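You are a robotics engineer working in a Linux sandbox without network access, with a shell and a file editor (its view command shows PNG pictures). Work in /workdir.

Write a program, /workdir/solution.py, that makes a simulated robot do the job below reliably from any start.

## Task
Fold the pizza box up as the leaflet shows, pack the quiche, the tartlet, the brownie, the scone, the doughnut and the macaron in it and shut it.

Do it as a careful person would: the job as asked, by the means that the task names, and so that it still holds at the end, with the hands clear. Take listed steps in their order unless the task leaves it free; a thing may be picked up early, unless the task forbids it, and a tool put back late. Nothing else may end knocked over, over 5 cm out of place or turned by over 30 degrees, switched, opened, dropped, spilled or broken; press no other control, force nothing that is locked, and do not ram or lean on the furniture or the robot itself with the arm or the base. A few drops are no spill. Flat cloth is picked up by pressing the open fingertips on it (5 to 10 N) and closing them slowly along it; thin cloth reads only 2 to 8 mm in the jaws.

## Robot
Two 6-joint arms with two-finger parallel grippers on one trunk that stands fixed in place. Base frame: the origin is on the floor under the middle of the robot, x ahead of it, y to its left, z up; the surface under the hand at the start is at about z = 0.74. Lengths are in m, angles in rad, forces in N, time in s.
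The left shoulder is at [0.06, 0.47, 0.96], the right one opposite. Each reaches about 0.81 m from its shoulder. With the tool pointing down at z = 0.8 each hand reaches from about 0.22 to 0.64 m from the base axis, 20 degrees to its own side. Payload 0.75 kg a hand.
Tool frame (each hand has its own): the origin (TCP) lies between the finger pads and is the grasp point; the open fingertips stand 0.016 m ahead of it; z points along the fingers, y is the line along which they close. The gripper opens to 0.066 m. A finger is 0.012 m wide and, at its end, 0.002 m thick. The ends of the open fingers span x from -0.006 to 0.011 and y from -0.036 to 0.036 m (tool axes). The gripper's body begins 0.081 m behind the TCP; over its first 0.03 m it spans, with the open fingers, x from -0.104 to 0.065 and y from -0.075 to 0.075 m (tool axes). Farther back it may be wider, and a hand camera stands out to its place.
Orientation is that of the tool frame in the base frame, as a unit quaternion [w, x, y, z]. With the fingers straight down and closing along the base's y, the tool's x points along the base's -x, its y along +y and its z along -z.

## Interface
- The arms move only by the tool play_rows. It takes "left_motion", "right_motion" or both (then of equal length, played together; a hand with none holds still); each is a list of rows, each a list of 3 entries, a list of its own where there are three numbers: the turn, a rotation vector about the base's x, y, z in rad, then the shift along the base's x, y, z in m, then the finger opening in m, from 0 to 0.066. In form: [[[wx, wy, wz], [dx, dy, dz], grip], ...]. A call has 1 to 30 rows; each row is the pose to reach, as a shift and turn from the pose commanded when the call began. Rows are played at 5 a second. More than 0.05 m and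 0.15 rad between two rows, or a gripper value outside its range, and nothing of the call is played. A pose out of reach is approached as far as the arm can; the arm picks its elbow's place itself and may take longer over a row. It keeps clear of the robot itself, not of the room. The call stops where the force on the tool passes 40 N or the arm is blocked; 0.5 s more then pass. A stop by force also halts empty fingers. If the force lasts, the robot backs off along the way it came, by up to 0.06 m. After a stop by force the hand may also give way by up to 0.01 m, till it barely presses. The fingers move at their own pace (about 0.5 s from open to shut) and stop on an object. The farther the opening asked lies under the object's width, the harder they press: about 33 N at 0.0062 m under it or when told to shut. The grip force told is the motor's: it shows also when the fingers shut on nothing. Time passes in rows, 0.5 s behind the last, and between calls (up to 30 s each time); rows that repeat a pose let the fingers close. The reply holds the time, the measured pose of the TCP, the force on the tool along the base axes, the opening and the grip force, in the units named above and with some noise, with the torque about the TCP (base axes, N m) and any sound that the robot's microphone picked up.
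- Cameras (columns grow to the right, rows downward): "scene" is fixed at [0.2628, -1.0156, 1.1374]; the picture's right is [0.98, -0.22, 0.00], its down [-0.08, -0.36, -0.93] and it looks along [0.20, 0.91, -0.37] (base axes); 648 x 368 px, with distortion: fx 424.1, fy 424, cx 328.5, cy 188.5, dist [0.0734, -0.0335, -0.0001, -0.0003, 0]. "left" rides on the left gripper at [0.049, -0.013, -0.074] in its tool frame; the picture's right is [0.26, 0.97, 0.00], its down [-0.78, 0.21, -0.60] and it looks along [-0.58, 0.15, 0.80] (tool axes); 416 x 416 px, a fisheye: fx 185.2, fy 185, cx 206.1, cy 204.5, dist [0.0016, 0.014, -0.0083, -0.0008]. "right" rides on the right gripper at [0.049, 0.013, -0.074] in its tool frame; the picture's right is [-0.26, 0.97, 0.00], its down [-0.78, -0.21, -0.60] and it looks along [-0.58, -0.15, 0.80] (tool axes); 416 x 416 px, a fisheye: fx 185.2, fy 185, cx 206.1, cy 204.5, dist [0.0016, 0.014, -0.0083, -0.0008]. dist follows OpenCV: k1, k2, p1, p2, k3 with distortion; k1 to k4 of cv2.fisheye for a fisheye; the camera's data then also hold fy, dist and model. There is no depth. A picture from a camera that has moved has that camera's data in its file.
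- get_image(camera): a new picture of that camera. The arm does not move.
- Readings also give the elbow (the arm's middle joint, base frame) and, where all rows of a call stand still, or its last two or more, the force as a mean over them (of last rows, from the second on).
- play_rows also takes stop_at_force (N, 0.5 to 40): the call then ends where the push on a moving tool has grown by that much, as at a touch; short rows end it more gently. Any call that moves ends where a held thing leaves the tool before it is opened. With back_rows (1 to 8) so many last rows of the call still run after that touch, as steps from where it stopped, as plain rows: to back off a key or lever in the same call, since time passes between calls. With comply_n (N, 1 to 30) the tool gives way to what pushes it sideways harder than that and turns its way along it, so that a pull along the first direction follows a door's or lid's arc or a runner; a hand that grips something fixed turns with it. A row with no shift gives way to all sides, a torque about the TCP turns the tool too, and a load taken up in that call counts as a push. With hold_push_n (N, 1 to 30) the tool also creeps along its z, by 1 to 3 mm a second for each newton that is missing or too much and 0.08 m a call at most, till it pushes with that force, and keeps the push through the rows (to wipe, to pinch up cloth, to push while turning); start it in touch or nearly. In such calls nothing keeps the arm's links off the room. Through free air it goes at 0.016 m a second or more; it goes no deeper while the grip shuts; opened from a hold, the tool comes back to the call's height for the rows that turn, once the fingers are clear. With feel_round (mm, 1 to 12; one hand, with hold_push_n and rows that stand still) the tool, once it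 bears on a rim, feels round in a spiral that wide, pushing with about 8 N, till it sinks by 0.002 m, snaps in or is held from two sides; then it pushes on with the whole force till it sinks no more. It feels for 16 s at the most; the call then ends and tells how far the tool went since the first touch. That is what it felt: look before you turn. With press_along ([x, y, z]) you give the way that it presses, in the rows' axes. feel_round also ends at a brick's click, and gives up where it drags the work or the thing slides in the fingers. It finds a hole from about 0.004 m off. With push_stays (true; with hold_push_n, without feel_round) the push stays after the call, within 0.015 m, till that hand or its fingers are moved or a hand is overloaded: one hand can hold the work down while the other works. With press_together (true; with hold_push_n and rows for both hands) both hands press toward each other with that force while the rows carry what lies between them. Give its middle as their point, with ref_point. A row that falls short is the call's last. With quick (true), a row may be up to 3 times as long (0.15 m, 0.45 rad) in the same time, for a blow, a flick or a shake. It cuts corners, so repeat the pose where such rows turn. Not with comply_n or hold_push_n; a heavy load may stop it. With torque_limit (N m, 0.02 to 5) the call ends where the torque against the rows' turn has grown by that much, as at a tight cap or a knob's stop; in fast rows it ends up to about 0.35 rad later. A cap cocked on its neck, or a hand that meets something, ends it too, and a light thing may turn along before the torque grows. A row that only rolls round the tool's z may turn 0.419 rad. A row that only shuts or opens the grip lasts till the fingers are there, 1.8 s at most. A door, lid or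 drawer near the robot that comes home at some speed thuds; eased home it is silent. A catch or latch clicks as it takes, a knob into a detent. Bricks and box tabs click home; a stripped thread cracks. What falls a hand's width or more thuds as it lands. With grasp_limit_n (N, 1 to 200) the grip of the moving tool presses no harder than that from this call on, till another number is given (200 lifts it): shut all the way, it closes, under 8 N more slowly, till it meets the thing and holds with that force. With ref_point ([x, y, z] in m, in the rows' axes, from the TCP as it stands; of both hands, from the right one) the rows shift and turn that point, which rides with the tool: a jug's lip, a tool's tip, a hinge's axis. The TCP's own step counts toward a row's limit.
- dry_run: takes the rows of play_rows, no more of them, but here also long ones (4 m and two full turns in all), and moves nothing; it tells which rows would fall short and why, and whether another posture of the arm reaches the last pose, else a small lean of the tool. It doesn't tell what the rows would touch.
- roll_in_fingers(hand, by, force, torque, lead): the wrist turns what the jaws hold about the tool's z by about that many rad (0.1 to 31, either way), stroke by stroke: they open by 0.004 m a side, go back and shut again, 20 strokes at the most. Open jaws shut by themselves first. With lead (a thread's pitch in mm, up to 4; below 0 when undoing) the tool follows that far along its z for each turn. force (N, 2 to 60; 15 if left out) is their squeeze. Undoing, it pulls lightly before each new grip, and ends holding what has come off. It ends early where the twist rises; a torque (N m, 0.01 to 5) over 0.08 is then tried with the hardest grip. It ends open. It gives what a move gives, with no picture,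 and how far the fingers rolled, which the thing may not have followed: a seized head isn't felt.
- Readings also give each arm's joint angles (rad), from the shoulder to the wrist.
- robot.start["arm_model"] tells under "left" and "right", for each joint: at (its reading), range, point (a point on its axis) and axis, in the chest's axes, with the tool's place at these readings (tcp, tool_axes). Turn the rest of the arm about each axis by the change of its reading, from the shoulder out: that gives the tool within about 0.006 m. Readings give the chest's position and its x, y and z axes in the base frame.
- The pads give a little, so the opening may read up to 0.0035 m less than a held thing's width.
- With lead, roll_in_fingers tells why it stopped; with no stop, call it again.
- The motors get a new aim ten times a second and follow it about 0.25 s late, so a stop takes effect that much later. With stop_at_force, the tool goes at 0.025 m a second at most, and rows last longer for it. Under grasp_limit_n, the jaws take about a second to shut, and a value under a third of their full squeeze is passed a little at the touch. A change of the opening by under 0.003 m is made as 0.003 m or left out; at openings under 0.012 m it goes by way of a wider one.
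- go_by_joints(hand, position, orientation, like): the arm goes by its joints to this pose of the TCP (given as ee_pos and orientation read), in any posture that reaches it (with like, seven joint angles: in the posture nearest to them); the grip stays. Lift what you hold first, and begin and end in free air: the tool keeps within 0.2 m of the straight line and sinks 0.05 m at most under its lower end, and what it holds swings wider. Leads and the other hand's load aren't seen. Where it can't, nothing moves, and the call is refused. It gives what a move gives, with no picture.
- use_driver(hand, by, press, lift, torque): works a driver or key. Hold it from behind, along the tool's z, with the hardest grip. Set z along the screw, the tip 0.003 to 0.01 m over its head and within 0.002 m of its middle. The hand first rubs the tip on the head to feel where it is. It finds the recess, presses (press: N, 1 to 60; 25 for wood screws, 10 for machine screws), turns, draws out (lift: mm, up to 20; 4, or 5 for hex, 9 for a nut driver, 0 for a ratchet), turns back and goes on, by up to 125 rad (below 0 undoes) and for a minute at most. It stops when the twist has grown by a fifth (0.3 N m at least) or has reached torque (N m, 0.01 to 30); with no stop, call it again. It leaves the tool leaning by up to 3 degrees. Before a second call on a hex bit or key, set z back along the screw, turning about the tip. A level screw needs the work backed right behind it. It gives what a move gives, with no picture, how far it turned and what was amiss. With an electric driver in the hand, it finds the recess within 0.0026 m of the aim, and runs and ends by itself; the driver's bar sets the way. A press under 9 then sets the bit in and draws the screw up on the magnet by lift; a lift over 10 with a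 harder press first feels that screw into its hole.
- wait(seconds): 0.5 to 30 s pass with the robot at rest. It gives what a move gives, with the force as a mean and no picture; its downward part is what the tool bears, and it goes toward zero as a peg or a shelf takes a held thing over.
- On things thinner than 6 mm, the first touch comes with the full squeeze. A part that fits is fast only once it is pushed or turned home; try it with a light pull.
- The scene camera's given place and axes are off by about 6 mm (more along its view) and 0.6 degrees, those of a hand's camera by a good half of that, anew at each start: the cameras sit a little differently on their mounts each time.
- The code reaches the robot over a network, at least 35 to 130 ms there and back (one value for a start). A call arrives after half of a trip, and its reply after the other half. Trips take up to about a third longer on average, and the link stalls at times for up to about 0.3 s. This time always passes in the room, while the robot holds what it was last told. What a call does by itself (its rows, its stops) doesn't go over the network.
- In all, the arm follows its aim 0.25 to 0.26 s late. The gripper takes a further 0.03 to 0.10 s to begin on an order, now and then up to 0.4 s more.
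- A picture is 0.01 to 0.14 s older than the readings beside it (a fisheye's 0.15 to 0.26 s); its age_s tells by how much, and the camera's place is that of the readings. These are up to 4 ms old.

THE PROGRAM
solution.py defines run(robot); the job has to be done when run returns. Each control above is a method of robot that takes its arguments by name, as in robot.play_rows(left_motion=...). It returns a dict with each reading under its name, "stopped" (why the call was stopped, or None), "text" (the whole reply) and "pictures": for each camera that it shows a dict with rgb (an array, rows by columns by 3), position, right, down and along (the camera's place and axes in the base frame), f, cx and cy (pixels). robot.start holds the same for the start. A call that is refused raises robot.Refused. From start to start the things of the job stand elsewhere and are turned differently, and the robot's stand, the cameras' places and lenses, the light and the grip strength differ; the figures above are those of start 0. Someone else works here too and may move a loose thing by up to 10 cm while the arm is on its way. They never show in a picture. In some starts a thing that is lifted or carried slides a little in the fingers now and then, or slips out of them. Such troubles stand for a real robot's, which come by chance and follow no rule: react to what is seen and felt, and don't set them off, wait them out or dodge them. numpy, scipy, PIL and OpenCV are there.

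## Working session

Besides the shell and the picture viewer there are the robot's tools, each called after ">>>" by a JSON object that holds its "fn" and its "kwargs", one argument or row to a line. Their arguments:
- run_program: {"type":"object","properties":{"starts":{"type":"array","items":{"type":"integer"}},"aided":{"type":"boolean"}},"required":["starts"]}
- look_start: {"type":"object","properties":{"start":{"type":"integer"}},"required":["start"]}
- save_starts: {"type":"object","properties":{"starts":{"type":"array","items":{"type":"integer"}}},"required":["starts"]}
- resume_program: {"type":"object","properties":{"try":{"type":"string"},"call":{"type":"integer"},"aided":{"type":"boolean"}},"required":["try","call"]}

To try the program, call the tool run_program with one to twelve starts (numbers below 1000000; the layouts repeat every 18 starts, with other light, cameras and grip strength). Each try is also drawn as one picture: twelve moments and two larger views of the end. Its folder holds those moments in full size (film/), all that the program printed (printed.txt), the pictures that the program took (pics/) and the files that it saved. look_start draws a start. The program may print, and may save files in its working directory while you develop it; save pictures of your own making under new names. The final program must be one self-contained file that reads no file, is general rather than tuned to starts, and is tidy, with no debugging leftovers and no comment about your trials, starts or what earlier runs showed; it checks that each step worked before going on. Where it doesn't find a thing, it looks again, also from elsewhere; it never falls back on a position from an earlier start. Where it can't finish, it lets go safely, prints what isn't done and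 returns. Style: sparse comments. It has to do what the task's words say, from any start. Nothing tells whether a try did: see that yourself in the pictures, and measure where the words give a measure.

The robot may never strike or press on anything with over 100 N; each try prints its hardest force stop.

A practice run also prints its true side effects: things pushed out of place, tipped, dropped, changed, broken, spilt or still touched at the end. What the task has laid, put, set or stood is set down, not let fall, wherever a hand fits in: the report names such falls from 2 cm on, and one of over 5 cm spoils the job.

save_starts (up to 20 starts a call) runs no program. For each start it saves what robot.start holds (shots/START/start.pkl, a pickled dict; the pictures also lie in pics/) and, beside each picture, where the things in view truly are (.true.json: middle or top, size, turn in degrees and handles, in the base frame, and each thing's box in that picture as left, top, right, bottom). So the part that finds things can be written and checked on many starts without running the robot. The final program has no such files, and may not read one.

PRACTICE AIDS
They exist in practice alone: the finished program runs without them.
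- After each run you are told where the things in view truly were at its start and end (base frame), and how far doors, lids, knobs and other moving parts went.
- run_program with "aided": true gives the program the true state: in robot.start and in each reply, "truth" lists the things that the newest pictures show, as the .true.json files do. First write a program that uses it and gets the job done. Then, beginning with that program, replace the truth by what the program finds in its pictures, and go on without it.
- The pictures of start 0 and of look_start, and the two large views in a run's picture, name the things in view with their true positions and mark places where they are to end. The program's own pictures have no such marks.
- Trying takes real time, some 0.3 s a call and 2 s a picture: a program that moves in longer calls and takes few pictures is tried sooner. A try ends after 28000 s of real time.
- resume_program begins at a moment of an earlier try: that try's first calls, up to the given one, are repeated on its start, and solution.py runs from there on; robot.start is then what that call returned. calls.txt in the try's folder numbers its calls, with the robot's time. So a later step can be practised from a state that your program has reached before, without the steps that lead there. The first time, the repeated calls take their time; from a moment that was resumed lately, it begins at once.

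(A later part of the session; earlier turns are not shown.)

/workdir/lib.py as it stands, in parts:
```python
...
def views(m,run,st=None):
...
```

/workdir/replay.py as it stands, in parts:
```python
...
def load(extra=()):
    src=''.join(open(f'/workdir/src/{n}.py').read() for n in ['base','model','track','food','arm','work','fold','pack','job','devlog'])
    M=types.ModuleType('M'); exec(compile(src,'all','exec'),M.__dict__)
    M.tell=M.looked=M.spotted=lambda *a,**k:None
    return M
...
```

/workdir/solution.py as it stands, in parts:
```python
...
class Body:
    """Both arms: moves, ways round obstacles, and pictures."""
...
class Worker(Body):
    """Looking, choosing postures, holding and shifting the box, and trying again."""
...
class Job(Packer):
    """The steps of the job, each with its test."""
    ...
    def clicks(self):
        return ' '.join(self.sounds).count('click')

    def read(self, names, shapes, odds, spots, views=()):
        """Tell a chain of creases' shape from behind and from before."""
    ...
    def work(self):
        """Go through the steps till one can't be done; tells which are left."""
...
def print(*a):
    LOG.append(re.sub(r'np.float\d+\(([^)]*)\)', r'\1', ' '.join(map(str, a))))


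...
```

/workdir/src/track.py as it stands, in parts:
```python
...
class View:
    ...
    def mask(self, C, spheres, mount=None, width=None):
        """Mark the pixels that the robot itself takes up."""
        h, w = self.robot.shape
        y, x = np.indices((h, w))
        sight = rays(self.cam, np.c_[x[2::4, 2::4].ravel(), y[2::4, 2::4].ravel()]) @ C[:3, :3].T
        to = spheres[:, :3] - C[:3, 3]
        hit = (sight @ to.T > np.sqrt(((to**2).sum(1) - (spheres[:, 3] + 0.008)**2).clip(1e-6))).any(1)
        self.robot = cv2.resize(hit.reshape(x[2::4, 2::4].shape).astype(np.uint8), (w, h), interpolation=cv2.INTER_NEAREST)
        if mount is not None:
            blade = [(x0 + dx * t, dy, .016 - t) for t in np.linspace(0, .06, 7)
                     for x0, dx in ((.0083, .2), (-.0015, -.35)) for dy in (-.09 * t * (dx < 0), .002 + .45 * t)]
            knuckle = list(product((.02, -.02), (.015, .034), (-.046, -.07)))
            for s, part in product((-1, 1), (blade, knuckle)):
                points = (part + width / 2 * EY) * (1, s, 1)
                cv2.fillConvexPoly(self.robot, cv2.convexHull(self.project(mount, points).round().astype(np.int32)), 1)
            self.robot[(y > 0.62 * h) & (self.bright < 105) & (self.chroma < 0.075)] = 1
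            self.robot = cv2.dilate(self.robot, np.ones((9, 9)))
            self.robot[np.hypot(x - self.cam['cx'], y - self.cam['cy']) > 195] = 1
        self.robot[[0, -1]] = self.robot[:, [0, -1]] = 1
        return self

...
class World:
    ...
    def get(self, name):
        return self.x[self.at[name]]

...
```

View /workdir/v/a.png

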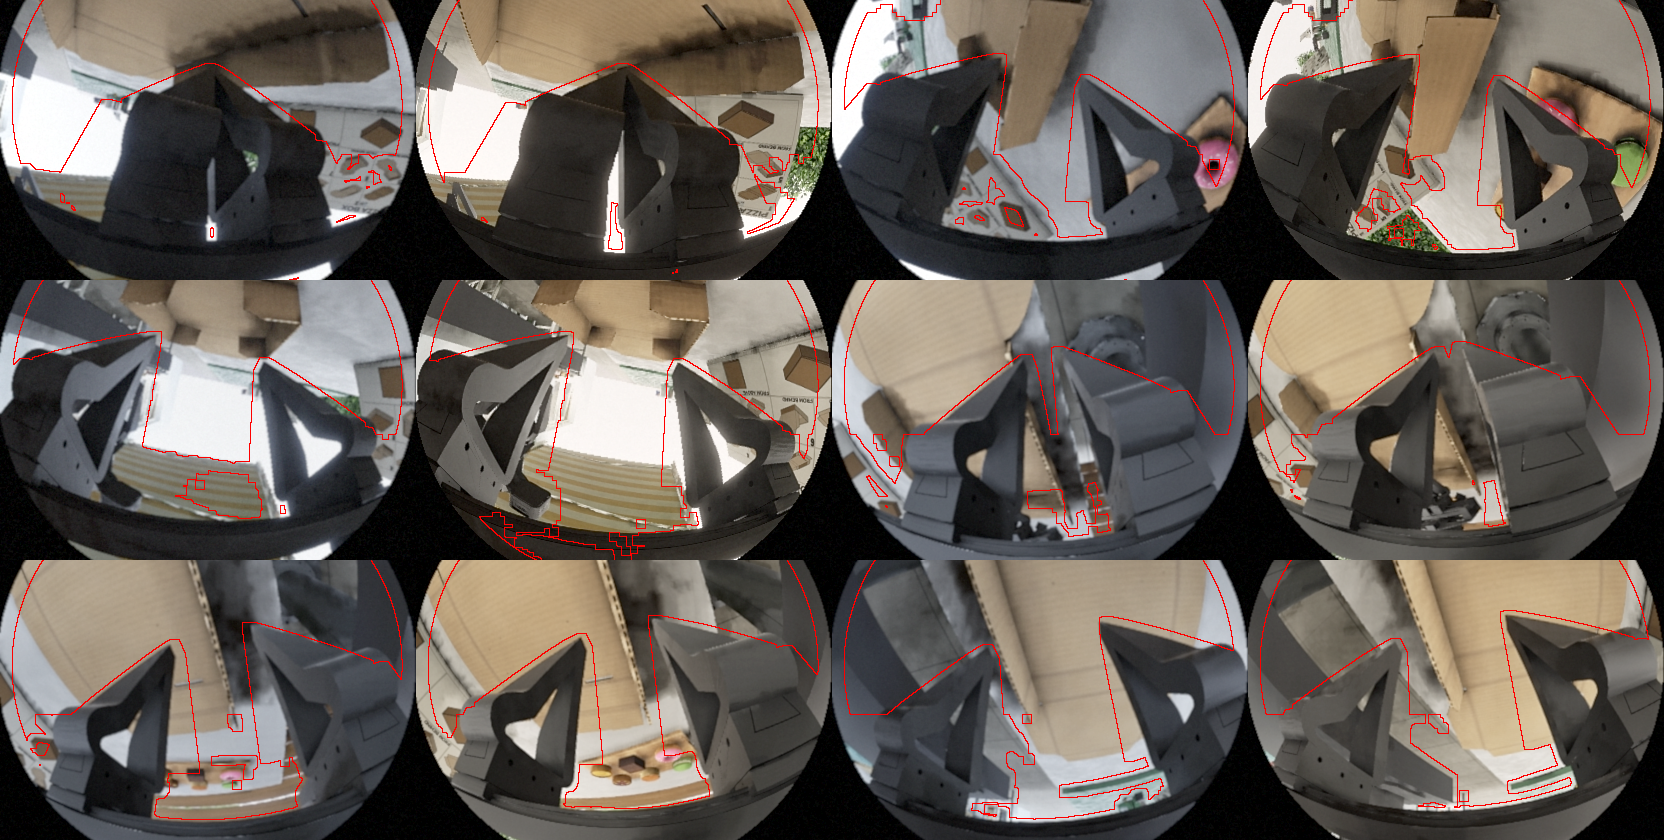

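```bash
cd /workdir && sed -i 's/knuckle = list(product((.02, -.02), (.015, .034), (-.046, -.07)))/knuckle = list(product((.0235, -.02), (.015, .031), (-.043, -.065)))/' src/track.py && cat > rec.py <<'E'
# record tracker-level operations of a logged run
import sys,pickle,types,copy,os,numpy as np
def record(run):
    d=f'/workdir/runs/{run}'
    M=types.ModuleType('M'); exec(compile(open(d+'/solution.py').read(),'old','exec'),M.__dict__)
    log=pickle.load(open(d+'/log.pkl','rb'))
    M.tell=M.looked=M.spotted=M.print=lambda *a,**k:None
    class R:
        Refused=type('Refused',(Exception,),{}); start=log[0][2]; k=0
        def __getattr__(s,n):
            def call(**kw):
                if s.k+1>=len(log) or log[s.k+1][0]!=n:
                    if n=='go_by_joints' and s.k+1<len(log): raise R.Refused()
                    raise StopIteration
                s.k+=1; return log[s.k][2]
            return call
    r=R(); ops=[]; depth=[0]; B=M.Job(r); views=[]
    def arms(): return {h:dict(q=a.q.copy(),way=a.way.copy(),read=a.read.copy(),width=a.width,grip=a.grip,squeeze=a.squeeze) for h,a in B.arm.items()}
    def hook(cls,name,make):
        f=getattr(cls,name)
        def g(self,*a,**k):
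            if not depth[0]: ops.append((name,r.k,make(*a,**k)))
            depth[0]+=1
            try: return f(self,*a,**k)
            finally: depth[0]-=1
        setattr(cls,name,g)
    for n in ('set_angle','forget','loosen'): hook(M.World,n,lambda *a,**k:(a,k))
    hook(M.Worker,'study',lambda v,spans=M.SPANS:(v.idx,spans,dict(B.unsure)))
    hook(M.Worker,'calibrate',lambda v:(v.idx,))
    hook(M.World,'fit_shapes',lambda vs,names,shapes,odds:([v.idx for v in vs],names,B.clicks()))
    f=M.Body.view
    def view(self,cam,camera):
        v=f(self,cam,camera); v.idx=len(views); views.append(1); ops.append(('view',r.k,(cam,camera,arms()))); return v
    M.Body.view=view
    f2=M.Worker.attempt
    def attempt(self,what,*a):
        ops.append(('step',r.k,what)); return f2(self,what,*a)
    M.Worker.attempt=attempt
    try: B.work()
    except (StopIteration,RuntimeError): pass
    truth={k:{t['name']:t for t in e[2].get('truth',[])} for k,e in enumerate(log)}
    os.makedirs('/workdir/ops',exist_ok=True)
    pickle.dump((log[0][2],ops,truth),open(f'/workdir/ops/{run}.pkl','wb'))
    print(run,r.k,len(log)-1,flush=True)
if __name__=='__main__':
    from multiprocessing import Pool
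    Pool(2).map(record,sys.argv[1:],1)
E
export OMP_NUM_THREADS=1 OPENBLAS_NUM_THREADS=1; time python3 rec.py $(ls runs | grep "^12[146]_")
```

```text
121_start23 726 726
121_start24 734 734
121_start26 832 832
121_start27 814 814
121_start53 803 803
121_start32 974 974
124_start21 822 822
124_start22 745 745
124_start25 718 718
124_start28 727 727
Still running in the background as job /tmp/bash_jobs.1000/8a8f26102aa7 (pid 18582).
```

```bash
cd /workdir && ls && wc -l src/*.py | tail -40 && cat /tmp/bash_jobs.1000/8a8f26102aa7/rc; ls ops
```

```text
__pycache__
an1.py
an10.py
an11.py
an12.py
an2.py
an3.py
an4.py
an5.py
an6.py
an7.py
an8.py
an9.py
chk.py
chk2.py
core.py
deck.pkl
dv.py
ed.py
fin.py
fit0.pkl
fit0.py
fit1.pkl
fit1.py
geo.py
kin.py
lay.py
lg.sh
lib.py
map1.py
mk.py
ops
ov.py
p1.py
pics
rec.py
replay.py
runs
shots
sm.sh
sol_110.py
sol_125.py
solution.py
src
st.sh
start0
t1.py
t10.py
t11.py
t12.py
t13.py
t14.py
t15.py
t16.py
t17.py
t18.py
t19.py
t2.py
t20.py
t21.py
t22.py
t23.py
t24.py
t25.py
t26.py
t27.py
t28.py
t29.py
t3.py
t30.py
t31.py
t32.py
t33.py
t34.py
t35.py
t36.py
t37.py
t38.py
t39.py
t4.py
t40.py
t41.py
t42.py
t43.py
t44.py
t45.py
t46.py
t47.py
t48.py
t49.py
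t5.py
t50.py
t51.py
t52.py
t53.py
t54.py
t6.py
t7.py
t8.py
t9.py
v
wl.sh
   259 src/fold_v2.py
   244 src/fold_v3.py
   246 src/fold_v4.py
   251 src/fold_v5.py
   253 src/fold_v6.py
    63 src/food.py
    62 src/food_v6.py
   425 src/job.py
   332 src/job_v1.py
   341 src/job_v2.py
   369 src/job_v3.py
   402 src/job_v4.py
   404 src/job_v5.py
   416 src/job_v6.py
     7 src/m2.py
    21 src/m3.py
     6 src/m4.py
     5 src/main.py
   109 src/model.py
   109 src/model_v6.py
   140 src/pack.py
   138 src/pack_v6.py
     5 src/run.py
   464 src/track.py
   273 src/track_v1.py
   395 src/track_v2.py
   459 src/track_v6.py
   291 src/work.py
   290 src/work_v5.py
   290 src/work_v6.py
     5 src/x1.py
     7 src/x10.py
     8 src/x2.py
    17 src/x4.py
    15 src/x5.py
    14 src/x6.py
    25 src/x7.py
    57 src/x8.py
    10 src/x9.py
 10758 total
121_start23.pkl
121_start24.pkl
121_start26.pkl
121_start27.pkl
121_start32.pkl
121_start53.pkl
124_start21.pkl
124_start22.pkl
124_start25.pkl
124_start28.pklcat: /tmp/bash_jobs.1000/8a8f26102aa7/rc: No such file or directory
```

```bash
cd /workdir && cat src/track.py
```

```text
MOUNT = {h: frame(Rot.from_matrix([[-s * .2556, -.7758, -.5768], [.9667, -s * .205, -s * .1528],
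                                   [0, -.5967, .8024]]).as_matrix(), (.0488, s * .0128, -.0732))
         for h, s in SIGN.items()}
OPEN, TIP = 0.066, vec(0.0034, 0, 0.016)
PLAY = vec(5, 2, 4, 5, 5, 7) * 1e-3
LOCAL = vec(4, 3, 5, 8, 8, 8) * 1e-3
CELL = 0.004
GROUND = np.stack(np.meshgrid(np.arange(0.1, 0.85, CELL), np.arange(-0.8, 0.6, CELL)), -1)
UNMARKED = [NAMES.index(n) for n in WALL]


def sample(image, uv, order=1):
    uv = uv.astype(np.float32)
    flat = uv.reshape(len(uv), -1, 2)
    return cv2.remap(image, flat[..., 0], flat[..., 1], order).reshape(uv.shape[:-1] + image.shape[2:])


def peak(values, steps):
    j = values[:, 1:-1].argmax(1) + 1
    i = np.arange(len(j))
    a, b, c = values[i, j - 1], values[i, j], values[i, j + 1]
    shift = np.clip(0.5 * (a - c) / np.minimum(a - 2 * b + c, -1e-6), -1, 1)
    return steps[j] + shift * (steps[1] - steps[0]), np.where((b >= a) & (b >= c), b, 0)


def lay(view, C, image, grid, z):
    """An image laid on a level plane, and which of its cells are in sight."""
    points = np.c_[grid.reshape(-1, 2), np.full(grid[..., 0].size, z)]
    uv = view.project(C, points).reshape(grid.shape)
    ahead = (points - C[:3, 3]) @ C[:3, 2] > 0.3 * np.linalg.norm(points - C[:3, 3], axis=1)
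    return sample(image, uv), view.clear(uv) & ahead.reshape(grid.shape[:2])


def brownness(view, C, z):
    chroma, seen = lay(view, C, view.chroma, GROUND, z)
    return (np.clip((chroma - 0.09) / 0.05, -1, 1) * seen).astype(np.float32)


def match(clues, turns, near, span):
    """The place and turn at which outlines fit maps of the table best."""
    best, n = (-np.inf,), 125
    for turn in turns:
        score = np.where(np.abs(GROUND - near).max(2) > span, -np.inf, 0)
        for evidence, outline in clues:
            inside = np.zeros((2 * n + 1, 2 * n + 1), np.float32)
            for shape in outline(turn):
                cv2.fillConvexPoly(inside, np.round(shape / CELL + n).astype(np.int32), 1)
            kernel = 2 * inside - 0.7 * cv2.erode(inside, np.ones((9, 9))) - cv2.dilate(inside, np.ones((9, 9)))
            score = score + cv2.filter2D(evidence, -1, kernel, borderType=cv2.BORDER_CONSTANT)
        best = max(best, (score.max(), *GROUND.reshape(-1, 2)[score.argmax()], turn))
    return best[1:]


class View:
    """A picture, with the arm's readings that go with it."""

    def __init__(self, cam, hand, q=None, way=None, read=None):
        self.cam, self.hand, self.q, self.way, self.read = cam, hand, q, way, read
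        rgb = cam['rgb'].astype(np.float32)
        self.rgb = rgb
        bright = rgb.mean(2)
        grey = (bright > 0.5 * np.percentile(bright, 90)) & (rgb.max(2) < 250)
        grey &= np.abs(np.log((rgb[..., 0] + 1) / (rgb[..., 2] + 1))) < 0.27
        grey &= np.abs(np.log((2 * rgb[..., 1] + 1) / (rgb[..., 0] + rgb[..., 2] + 1))) < 0.08
        white = np.median(rgb[grey] / bright[grey, None], 0) if grey.sum() > 300 else np.ones(3)
        self.rgb = rgb = cv2.GaussianBlur(rgb / white.astype(np.float32), (0, 0), 0.7)
        self.brown = rgb[..., 0] - rgb[..., 2]
        self.bright = rgb.mean(2)
        self.chroma = self.brown / (rgb[..., 0] + rgb[..., 2] + 12)
        self.robot = np.zeros(self.bright.shape, np.uint8)

    def mask(self, C, spheres, mount=None, width=None):
        """Mark the pixels that the robot itself takes up."""
        h, w = self.robot.shape
        y, x = np.indices((h, w))
        sight = rays(self.cam, np.c_[x[2::4, 2::4].ravel(), y[2::4, 2::4].ravel()]) @ C[:3, :3].T
        to = spheres[:, :3] - C[:3, 3]
        hit = (sight @ to.T > np.sqrt(((to**2).sum(1) - (spheres[:, 3] + 0.008)**2).clip(1e-6))).any(1)
        self.robot = cv2.resize(hit.reshape(x[2::4, 2::4].shape).astype(np.uint8), (w, h), interpolation=cv2.INTER_NEAREST)
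        if mount is not None:
            blade = [(x0 + dx * t, dy, .016 - t) for t in np.linspace(0, .06, 7)
                     for x0, dx in ((.0083, .2), (-.0015, -.35)) for dy in (-.09 * t * (dx < 0), .002 + .45 * t)]
            knuckle = list(product((.0235, -.02), (.015, .031), (-.043, -.065)))
            for s, part in product((-1, 1), (blade, knuckle)):
                points = (part + width / 2 * EY) * (1, s, 1)
                cv2.fillConvexPoly(self.robot, cv2.convexHull(self.project(mount, points).round().astype(np.int32)), 1)
            self.robot[(y > 0.62 * h) & (self.bright < 105) & (self.chroma < 0.075)] = 1
            self.robot = cv2.dilate(self.robot, np.ones((9, 9)))
            self.robot[np.hypot(x - self.cam['cx'], y - self.cam['cy']) > 195] = 1
        self.robot[[0, -1]] = self.robot[:, [0, -1]] = 1
        return self

    def clear(self, uv):
        h, w = self.robot.shape
        inside = (uv > 0).all(-1) & (uv[..., 0] < w - 1) & (uv[..., 1] < h - 1)
        return inside & (sample(self.robot, uv, 0) == 0)

    def project(self, C, points):
        return pixels(self.cam, (points - C[:3, 3]) @ C[:3, :3])

    def normals(self, C, points, along, out):
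        """Pixels, the edges' outward normals in the picture, and pixels per metre of a shift."""
        uv = self.project(C, points)
        J = np.stack([(self.project(C, points + e * 1e-4) - uv) / 1e-4 for e in np.eye(3)], 2)
        t = np.einsum('nij,nj->ni', J, along)
        n = np.c_[-t[:, 1], t[:, 0]] / (np.linalg.norm(t, axis=1)[:, None] + 1e-9)
        grad = np.einsum('ni,nij->nj', n, J)
        flip = np.where((grad * out).sum(1) < 0, -1, 1)[:, None]
        return uv, n * flip, grad * flip, t

    def profile(self, image, uv, n, t, steps):
        spread = t[:, None, None] * vec(-0.0016, 0, 0.0016)[:, None]
        return sample(image, uv[:, None, None] + steps[:, None, None] * n[:, None, None] + spread).mean(2)


class World:
    """Kalman filter over the box's pose, its creases, and the errors of both arms and their cameras."""

    def __init__(self):
        sizes = [('box', vec(.1, .1, .5)), ('angles', np.full(len(HINGES), 1e-3)),
                 ('scene', vec(.008, .008, .008, .005, .005, .008))]
        for h in HANDS:
            sizes += [(h + 'offset', vec(.03, .012, .02, .05, .05, .05)), (h + 'local', LOCAL), (h + 'play', PLAY / 2),
                      (h + 'mount', vec(.004, .004, .004, .003, .003, .005))]
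        ends = np.cumsum([len(s) for _, s in sizes])
        self.at = {name: np.arange(e - len(s), e) for (name, s), e in zip(sizes, ends)}
        self.x = np.zeros(ends[-1])
        self.P = np.diag(np.concatenate([s for _, s in sizes])**2)
        self.anchor = {h: np.zeros(6) for h in HANDS}
        for h in HANDS:
            self.x[self.at[h + 'play']] = PLAY

    def get(self, name):
        return self.x[self.at[name]]

    @property
    def box(self):
        x, y, yaw = self.get('box')
        return frame(rz(yaw), (x, y, TABLE + CARD / 2))

    @property
    def angles(self):
        return dict(zip(HINGES, self.get('angles')))

    def frames(self, **changed):
        return panel_frames(self.box, {**self.angles, **changed})

    def forget(self, index, value, spread):
        self.x[index] = value
        self.P[index, :] = self.P[:, index] = 0
        self.P[index, index] = np.square(spread)

    def set_angle(self, name, value, spread=0.15):
        self.forget(self.at['angles'][HINGES.index(name)], value, spread)

    def loosen(self, shift=0.003, turn=0.015):
        i, j = self.at['box'], self.at['angles']
        self.P[i, i] += vec(shift, shift, turn)**2
        self.P[j, j] += (np.abs(self.x[j]) > 0.05) * 0.015**2

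    def crease(self, name, s=0.0):
        """A frame on a crease, s from its middle: x toward the panel that hangs on it, z up from the other."""
        parent, at, way, _ = PANELS[name]
        x = vec(*way, 0)
        return self.frames()[parent] @ frame(np.array([x, np.cross(EZ, x), EZ]).T, vec(*at, 0) + s * np.abs(np.cross(x, EZ)))

    def shadows(self, eye, z, turn):
        """The panels' outlines as they lie on the plane z when seen from `eye`, with the box turned so."""
        frames = panel_frames(frame(rz(turn), self.box[:3, 3]), self.angles)
        corners = [apply(frames[n], np.c_[PANELS[n][3], np.zeros(len(PANELS[n][3]))]) for n in NAMES]
        return [eye[:2] + (c - eye)[:, :2] * ((eye[2] - z) / (eye[2] - c[:, 2:]).clip(0.05)) for c in corners]

    def memory(self, hand, q):
        return np.exp(-np.linalg.norm((q - self.anchor[hand]) * [1, 1, 1, .5, .5, .3]) / 0.7)

    def error(self, hand, q, way):
        """True joint angles less those read."""
        return self.get(hand + 'offset') + self.get(hand + 'local') * self.memory(hand, q) - self.get(hand + 'play') * way

    def tool(self, hand, q, way, read):
        return fk(hand, q + self.error(hand, q, way)) @ inv(fk(hand, q)) @ read

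    def arrive(self, hand, q):
        a, i = self.memory(hand, q), self.at[hand + 'local']
        self.x[i] *= a
        self.P[i, :] *= a
        self.P[:, i] *= a
        self.P[i, i] += (1 - a * a) * LOCAL**2 + 0.0007**2
        self.anchor[hand] = q

    def mount(self, hand):
        m = self.get(hand + 'mount')
        return MOUNT[hand] @ frame(rotv(m[:3]), m[3:])

    def camera(self, view):
        if view.hand == 'scene':
            m = self.get('scene')
            return camera_frame(view.cam) @ frame(rotv(m[:3]), m[3:])
        return self.tool(view.hand, view.q, view.way, view.read) @ self.mount(view.hand)

    def arm_rows(self, H, hand, q, way, points, grad):
        """How a measurement grad . point changes with the joint errors, for points that ride on the hand."""
        _, on, axes = chain(hand, q + self.error(hand, q, way))
        lever = np.stack([(np.cross(a, points - p) * grad).sum(1) for p, a in zip(on, axes)], 1)
        H[:, self.at[hand + 'offset']] = H[:, self.at[hand + 'local']] = lever
        H[:, self.at[hand + 'play']] = -lever * way

    def camera_rows(self, view, C, points, grad):
        H = np.zeros((len(points), len(self.x)))
        if view.hand != 'scene':
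            self.arm_rows(H, view.hand, view.q, view.way, points, -grad)
        i = self.at['scene' if view.hand == 'scene' else view.hand + 'mount']
        H[:, i] = -np.c_[np.cross(points - C[:3, 3], grad) @ C[:3, :3], grad @ C[:3, :3]]
        return H

    def update(self, measure, rounds):
        """Iterated robust update; measure(k) gives residuals, their rows and their spread."""
        x0, info = self.x.copy(), np.linalg.inv(self.P)
        for k in range(rounds):
            r, H, sigma, scale = measure(k)
            step = np.zeros(len(x0))
            for _ in range(4):
                w = 1 / sigma**2 / (1 + ((r - H @ step) / scale)**2)
                A = info + H.T @ (H * w[:, None])
                step = np.linalg.solve(A, H.T @ (w * r) - info @ (self.x - x0))
            self.x = self.x + step
        self.P = np.linalg.inv(A)

    def marks(self, view, frames, faint=False):
        """The outlines and creases that this picture should show."""
        C = self.camera(view)
        eye = C[:3, 3]
        panel, kind, hinge = np.tile([MARK_PANEL, MARK_KIND, MARK_HINGE], 2)
        T = np.array([frames[n] for n in NAMES])[panel]
        side = np.repeat([1, -1], len(MARK_AT))
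        face, out = T[:, :3, 2] * side[:, None], np.einsum('nij,nj->ni', T[:, :3, :3], np.tile(MARK_OUT, (2, 1)))
        points = np.einsum('nij,nj->ni', T[:, :3, :3], np.tile(MARK_AT, (2, 1))) + T[:, :3, 3] + face * CARD / 2
        far = np.linalg.norm(points - eye, axis=1)
        sight = (points - eye) / far[:, None]
        shows, rim = -(sight * face).sum(1), -(sight * out).sum(1)
        lying = (points[:, 2] < TABLE + 2 * CARD) & (np.abs(face[:, 2]) > 0.99)
        bend = np.array([0] + [np.arccos(min(1, frames[h][:3, 2] @ frames[PANELS[h][0]][:3, 2])) for h in HINGES])[hinge]
        crease = (kind == FOLD) & (bend < 0.1) & (panel == hinge) & (side > 0) & ~np.isin(hinge, UNMARKED)
        ok = np.where(lying | crease, shows > 0.12, (shows > 0) != (rim > 0)) & (sight @ C[:3, 2] > 0.3)
        ok &= (kind != FOLD) | crease | (bend > 0.5) & ((side < 0) | lying)
        panel, kind, face, out, points, far, sight, rim, lying, crease = [
            a[ok] for a in (panel, kind, face, out, points, far, sight, rim, lying, crease)]
        uv, n, grad, t = view.normals(C, points, np.cross(face, out), out + face * ~(lying | crease)[:, None])
        ok = view.clear(uv) & (first_hit(frames, eye, sight, panel) > far - 0.005) & (np.linalg.norm(t, axis=1) > 60)
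        free = np.isinf(first_hit(frames, eye, rays(view.cam, uv + 2.5 * n) @ C[:3, :3].T, panel))
        ok &= (kind == HOLE) | crease | free | (kind == CUT) & (faint | lying & (rim > 0.4))
        return C, [a[ok] for a in (panel, points, uv, n, grad, t, crease, free)]

    def edges(self, view, frames, reach):
        C, (panel, points, uv, n, grad, t, crease, _) = self.marks(view, frames)
        if len(uv) < 3:
            return np.zeros(0), np.zeros((0, len(self.x))), np.zeros(0, bool), panel[:0], crease[:0]
        H = self.camera_rows(view, C, points, grad)
        H[:, self.at['box']] = np.c_[grad[:, :2], np.cross(points - self.box[:3, 3], grad)[:, 2]]
        for k, name in enumerate(HINGES):
            _, at, way, _ = PANELS[name]
            axis = frames[name][:3, :3] @ np.cross(vec(*way, 0), EZ)
            swing = np.cross(axis, points - apply(frames[name], vec(*at, 0)))
            H[:, self.at['angles'][k]] = MOVED_BY[panel, k] * (swing * grad).sum(1)
        radius = np.clip(2 + 2.5 * np.sqrt(((H @ self.P) * H).sum(1)), 2.5, reach)
        steps = np.arange(-np.ceil(radius.max()) - 4.5, np.ceil(radius.max()) + 4.6, 0.5)
        brown = view.profile(view.brown, uv, n, t, steps)
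        bright = view.profile(view.bright, uv, n, t, steps)
        drop = (brown[:, 7:-9] - brown[:, 9:-7]) / (0.5 * brown[:, 4:-12].clip(0) + 25)
        dip = (0.5 * (bright[:, :-16] + bright[:, 16:]) + np.minimum(bright[:, :-16], bright[:, 16:])) / 1.5
        dip = (dip * 0.75 - bright[:, 8:-8]) / (bright[:, 8:-8] + 20) * 4
        steps = steps[8:-8]
        strength = np.where(crease[:, None], dip, drop) * (1 - 0.4 * (steps / radius[:, None])**2)
        r, best = peak(np.where(np.abs(steps) <= radius[:, None] + 0.5, strength, 0), steps)
        found = (best > 0.09) & view.clear(uv + r[:, None] * n) & ~(crease & (radius > 6))
        self.debug = (uv, n, r, found)  #dev
        return r, H, found, panel, crease

    def see(self, view, reach=20, unsure=()):
        """Refine everything from a picture, leaving out the panels that hang on the creases `unsure`."""
        reaches = [reach]
        while reaches[-1] > 3:
            reaches.append(max(3, reaches[-1] * 0.6))
        reaches.append(3)
        steady = ~MOVED_BY[:, [HINGES.index(n) for n in unsure]].any(1)

        def measure(k):
            r, H, found, panel, crease = self.edges(view, self.frames(), reaches[k])
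            found &= steady[panel]
            return r[found], H[found], np.where(crease[found], 1.8, 1.2), max(0.6, reaches[k] / 5)

        self.update(measure, len(reaches))

    def surprise(self, x, P):
        """How unlikely it is that the arms' and cameras' errors have changed so much from the state x."""
        i = np.concatenate([k for name, k in self.at.items() if name not in ('box', 'angles') and 'mount' not in name])
        change = (self.x - x)[i]
        return change @ np.linalg.solve(P[np.ix_(i, i)], change)

    def agreement(self, view):
        """The share of the expected edges that lie where they should."""
        r, _, found, _, crease = self.edges(view, self.frames(), 3)
        self.expected = (~crease).sum()  #dev
        return (found & ~crease & (np.abs(r) < 1.5)).sum() / ((~crease).sum() + 8)

    def tally(self, view):
        """For each panel, how many edge points should show and how many do."""
        r, _, found, panel, crease = self.edges(view, self.frames(), 3)
        met = found & (np.abs(r) < 1.5)
        return [dict(zip(NAMES, np.bincount(panel[k & ~crease], minlength=len(NAMES)))) for k in (True, met)]

    def doubtful(self, view):
        """The creases of panels that are in view but not where they are thought to be."""
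        shown, met = self.tally(view)
        lost = [name for name in NAMES if shown[name] >= 12 and met[name] < 0.25 * shown[name]]
        return {c for name in lost for c in lineage(name) if self.angles[c] > 0.05}

    def search(self, view, guesses):
        """Try the creases `guesses` (name: angle, spread) at all likely angles; tells which of them the picture settles."""
        names = list(guesses)
        mean, spread = np.array(list(guesses.values())).T
        ways = list(np.eye(len(names)))
        ways += [ways[i] - ways[j] for j, n in enumerate(names) for i, m in enumerate(names) if PANELS[n][0] == m]
        scores, ears = {}, np.isin(names, EARS)
        low, high = np.where(ears, -0.9, np.maximum(-0.05, mean - 3 * spread)), mean + np.minimum(3 * spread, 0.35)

        def rate(angles):
            key = tuple(np.round(angles, 3))
            if key not in scores:
                odds = np.minimum(0.5 * ((angles - mean) / spread)**2, np.where(ears, 3, np.inf))
                scores[key] = self.likeness(view, self.frames(**dict(zip(names, angles)))) - odds.sum()
            return scores[key]

        best = mean
        for way in ways * min(2, len(names)):
            trials = [best + way * k * 0.06 for k in range(-42, 31)]
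            best = max((a for a in trials if ((low <= a) & (a <= high)).all()), key=rate, default=best)
        for name, angle, s in zip(names, best, spread):
            self.set_angle(name, angle, min(s, 0.05))
        lead = [min(rate(best) - rate(best + k * way) for k in (-.48, -.36, -.24, .24, .36, .48)) for way in ways[:len(names)]]
        self.leads = dict(zip(names, lead))  #dev
        return [name for name, by in zip(names, lead) if by > 3]

    def fit(self, view, guesses, span=0.0):
        """Fit the box, which may seem `span` off its place, to a picture; tells how well, and which guesses it settles."""
        settled = []
        for name, (angle, _) in guesses.items():
            self.set_angle(name, angle, 0.01)
        if span:
            self.pull(view, self.locate([view], span))
        if guesses:
            spread = self.P.copy()
            self.see(view, unsure=guesses)
            self.P = spread
            settled = self.search(view, guesses)
        self.see(view, 7 if guesses else 20)
        return self.agreement(view), settled

    def fit_shapes(self, views, names, shapes, odds):
        """Fit creases from each shape (their angles and spreads) and keep the likeliest; tells how well."""
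        x, P, fits = self.x, self.P, []
        for angles, spreads in shapes:
            self.x, self.P = x.copy(), P.copy()
            for name, angle, spread in zip(names, angles, spreads):
                self.set_angle(name, angle, spread)
            for view in views:
                self.see(view, 25)
            score = sum(self.likeness(v, self.frames()) for v in views)
            fits.append((score + odds(*[self.angles[n] for n in names]), self.x, self.P))
        _, self.x, self.P = max(fits, key=lambda k: k[0])
        self.leads = {'shapes': [(round(k[0]), *np.degrees(k[1][self.at['angles'][[HINGES.index(n) for n in names]]]).round()) for k in sorted(fits, key=lambda k: -k[0])]}  #dev
        return np.mean([self.agreement(v) for v in views])

    def pull(self, view, seems):
        """Share out between the box and the camera that the box seems to be at `seems`."""
        local = vec((.1, .1, 0), (-.1, .1, 0), (.1, -.2, 0), (-.1, -.2, 0)).repeat(2, 0)
        grad, spread = np.tile(np.eye(3)[:2], (4, 1)), self.P.copy()
        seen = apply(inv(self.camera(view)) @ frame(rz(seems[2]), (*seems[:2], TABLE)), local)

        def measure(_):
            C, points = self.camera(view), apply(self.box, local)
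            H = self.camera_rows(view, C, points, grad)
            H[:, self.at['box']] = np.c_[grad[:, :2], np.cross(points - self.box[:3, 3], grad)[:, 2]]
            return ((apply(C, seen) - points) * grad).sum(1), H, 0.006, 1.0

        self.update(measure, 2)
        self.P = spread

    def locate(self, views, span):
        """Find the box roughly from its brown outline, within `span` of where it was."""
        x, y, yaw = self.get('box')

        def outline(eye, turn):
            return [shape - (x, y) for shape in self.shadows(eye, TABLE, turn)]

        clues = [(brownness(v, self.camera(v), TABLE), partial(outline, self.camera(v)[:3, 3])) for v in views]
        turns = yaw + np.arange(-span, span + 1e-6, 0.01) * 4
        return match(clues, turns, (x, y), span)

    def likeness(self, view, frames, slack=1.5):
        """How well the picture bears out the edges that it would show with the panels so."""
        _, (_, _, uv, n, _, t, crease, free) = self.marks(view, frames, True)
        if len(uv) < 3:
            return 0.0
        steps = np.arange(-slack - 1, slack + 1.1, 0.5)
        brown, bright = [view.profile(image, uv, n, t, steps) for image in (view.brown, view.bright)]
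        drop = ((brown[:, :-4] - brown[:, 4:]) / (0.5 * brown[:, :-4].clip(0) + 25)).max(1)
        step = np.abs(np.log((bright[:, :-4] + 15) / (bright[:, 4:] + 15))).max(1)
        score = np.where(free, np.clip(drop / 0.3, 0, 1) - 0.5, 0.7 * (np.clip(step / 0.2, 0, 1) - 0.5))
        spacing, apart = np.linalg.norm(t, axis=1) * 0.005, uv - uv[:, None]
        across, by = [np.abs((apart * way[:, None]).sum(2)) for way in (n, n[:, ::-1] * (1, -1))]
        sharing = ((across < 3) & (by < np.maximum(spacing, 3)[:, None] / 2)).sum(1)
        return (score / sharing)[~crease].sum()

    def see_fingers(self, view, width):
        """Find where the camera sits on its hand from the outline of the fingertips."""
        points, along, out = [], [], []
        for s in (-1, 1):
            a, b = vec(.0083, s * width / 2, .016), vec(-.0015, s * width / 2, .016)
            points += [a + (b - a) * t for t in (.2, .35, .5, .65, .8)]
            along, out = along + [EX] * 5, out + [EZ] * 5
            for t in np.linspace(.002, .026, 7):
                d, e = vec(.2046, s * .4148, -1), vec(-.35, s * .0945, -1)
                points += [a + d * t + vec(0, s * .0021, 0), b + e * t]
                along, out = along + [d, e], out + [EX, -EX]
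        points, along, out = np.array(points), np.array(along), np.array(out)
        edge = np.tile([0] * 5 + [1, 2] * 7, 2) + np.repeat([0, 3], 19)
        i, image = self.at[view.hand + 'mount'], view.bright + 1.5 * view.brown.clip(0)
        level = np.log(image + 20)
        C = self.mount(view.hand)
        n = view.normals(C, points, along, out)[1]

        def rate(shifts):
            moved = apply(inv(C), points) - (shifts - self.x[i[3:]])[:, None]
            at = pixels(view.cam, moved.reshape(-1, 3)).reshape(len(shifts), -1, 2)
            contrast = (sample(level, at + 1.5 * n) - sample(level, at - 1.5 * n)).clip(-0.1, 0.35)
            edges = np.array([contrast[:, edge == k].mean(1) for k in range(6)])
            return (edges.min(0) + edges.mean(0)) / 2

        score, first = rate(self.x[None, i[3:]])[0], self.P[i[3], i[3]] > 0.002**2
        self.note = score.round(2)  #dev
        if first or score < 0.26:
            grid = np.linspace(-0.009, 0.009, 31)
            shifts = np.stack(np.meshgrid(grid, grid, 1.6 * grid), -1).reshape(-1, 3)
            scores = rate(shifts)
            self.note = score.round(2), scores.max().round(2)  #dev
            if scores.max() > (0.25 if first else max(0.22, score + 0.1)):
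                self.forget(i[3:], shifts[scores.argmax()], 0.0019)
            elif first or score < 0.15:
                return

        def measure(k):
            C = self.mount(view.hand)
            uv, n, grad, t = view.normals(C, points, along, out)
            H = np.zeros((len(points), len(self.x)))
            H[:, i] = -np.c_[np.cross(points - C[:3, 3], grad) @ C[:3, :3], grad @ C[:3, :3]]
            steps = np.arange(-3.5, 3.6, 0.5)
            v = view.profile(image, uv, n, t * 0.5, steps)
            r, best = peak(v[:, 2:] - v[:, :-2], steps[1:-1])
            return r[best > 10], H[best > 10], 1.0, 3.0 if k == 0 else 0.7

        self.update(measure, 4)
```

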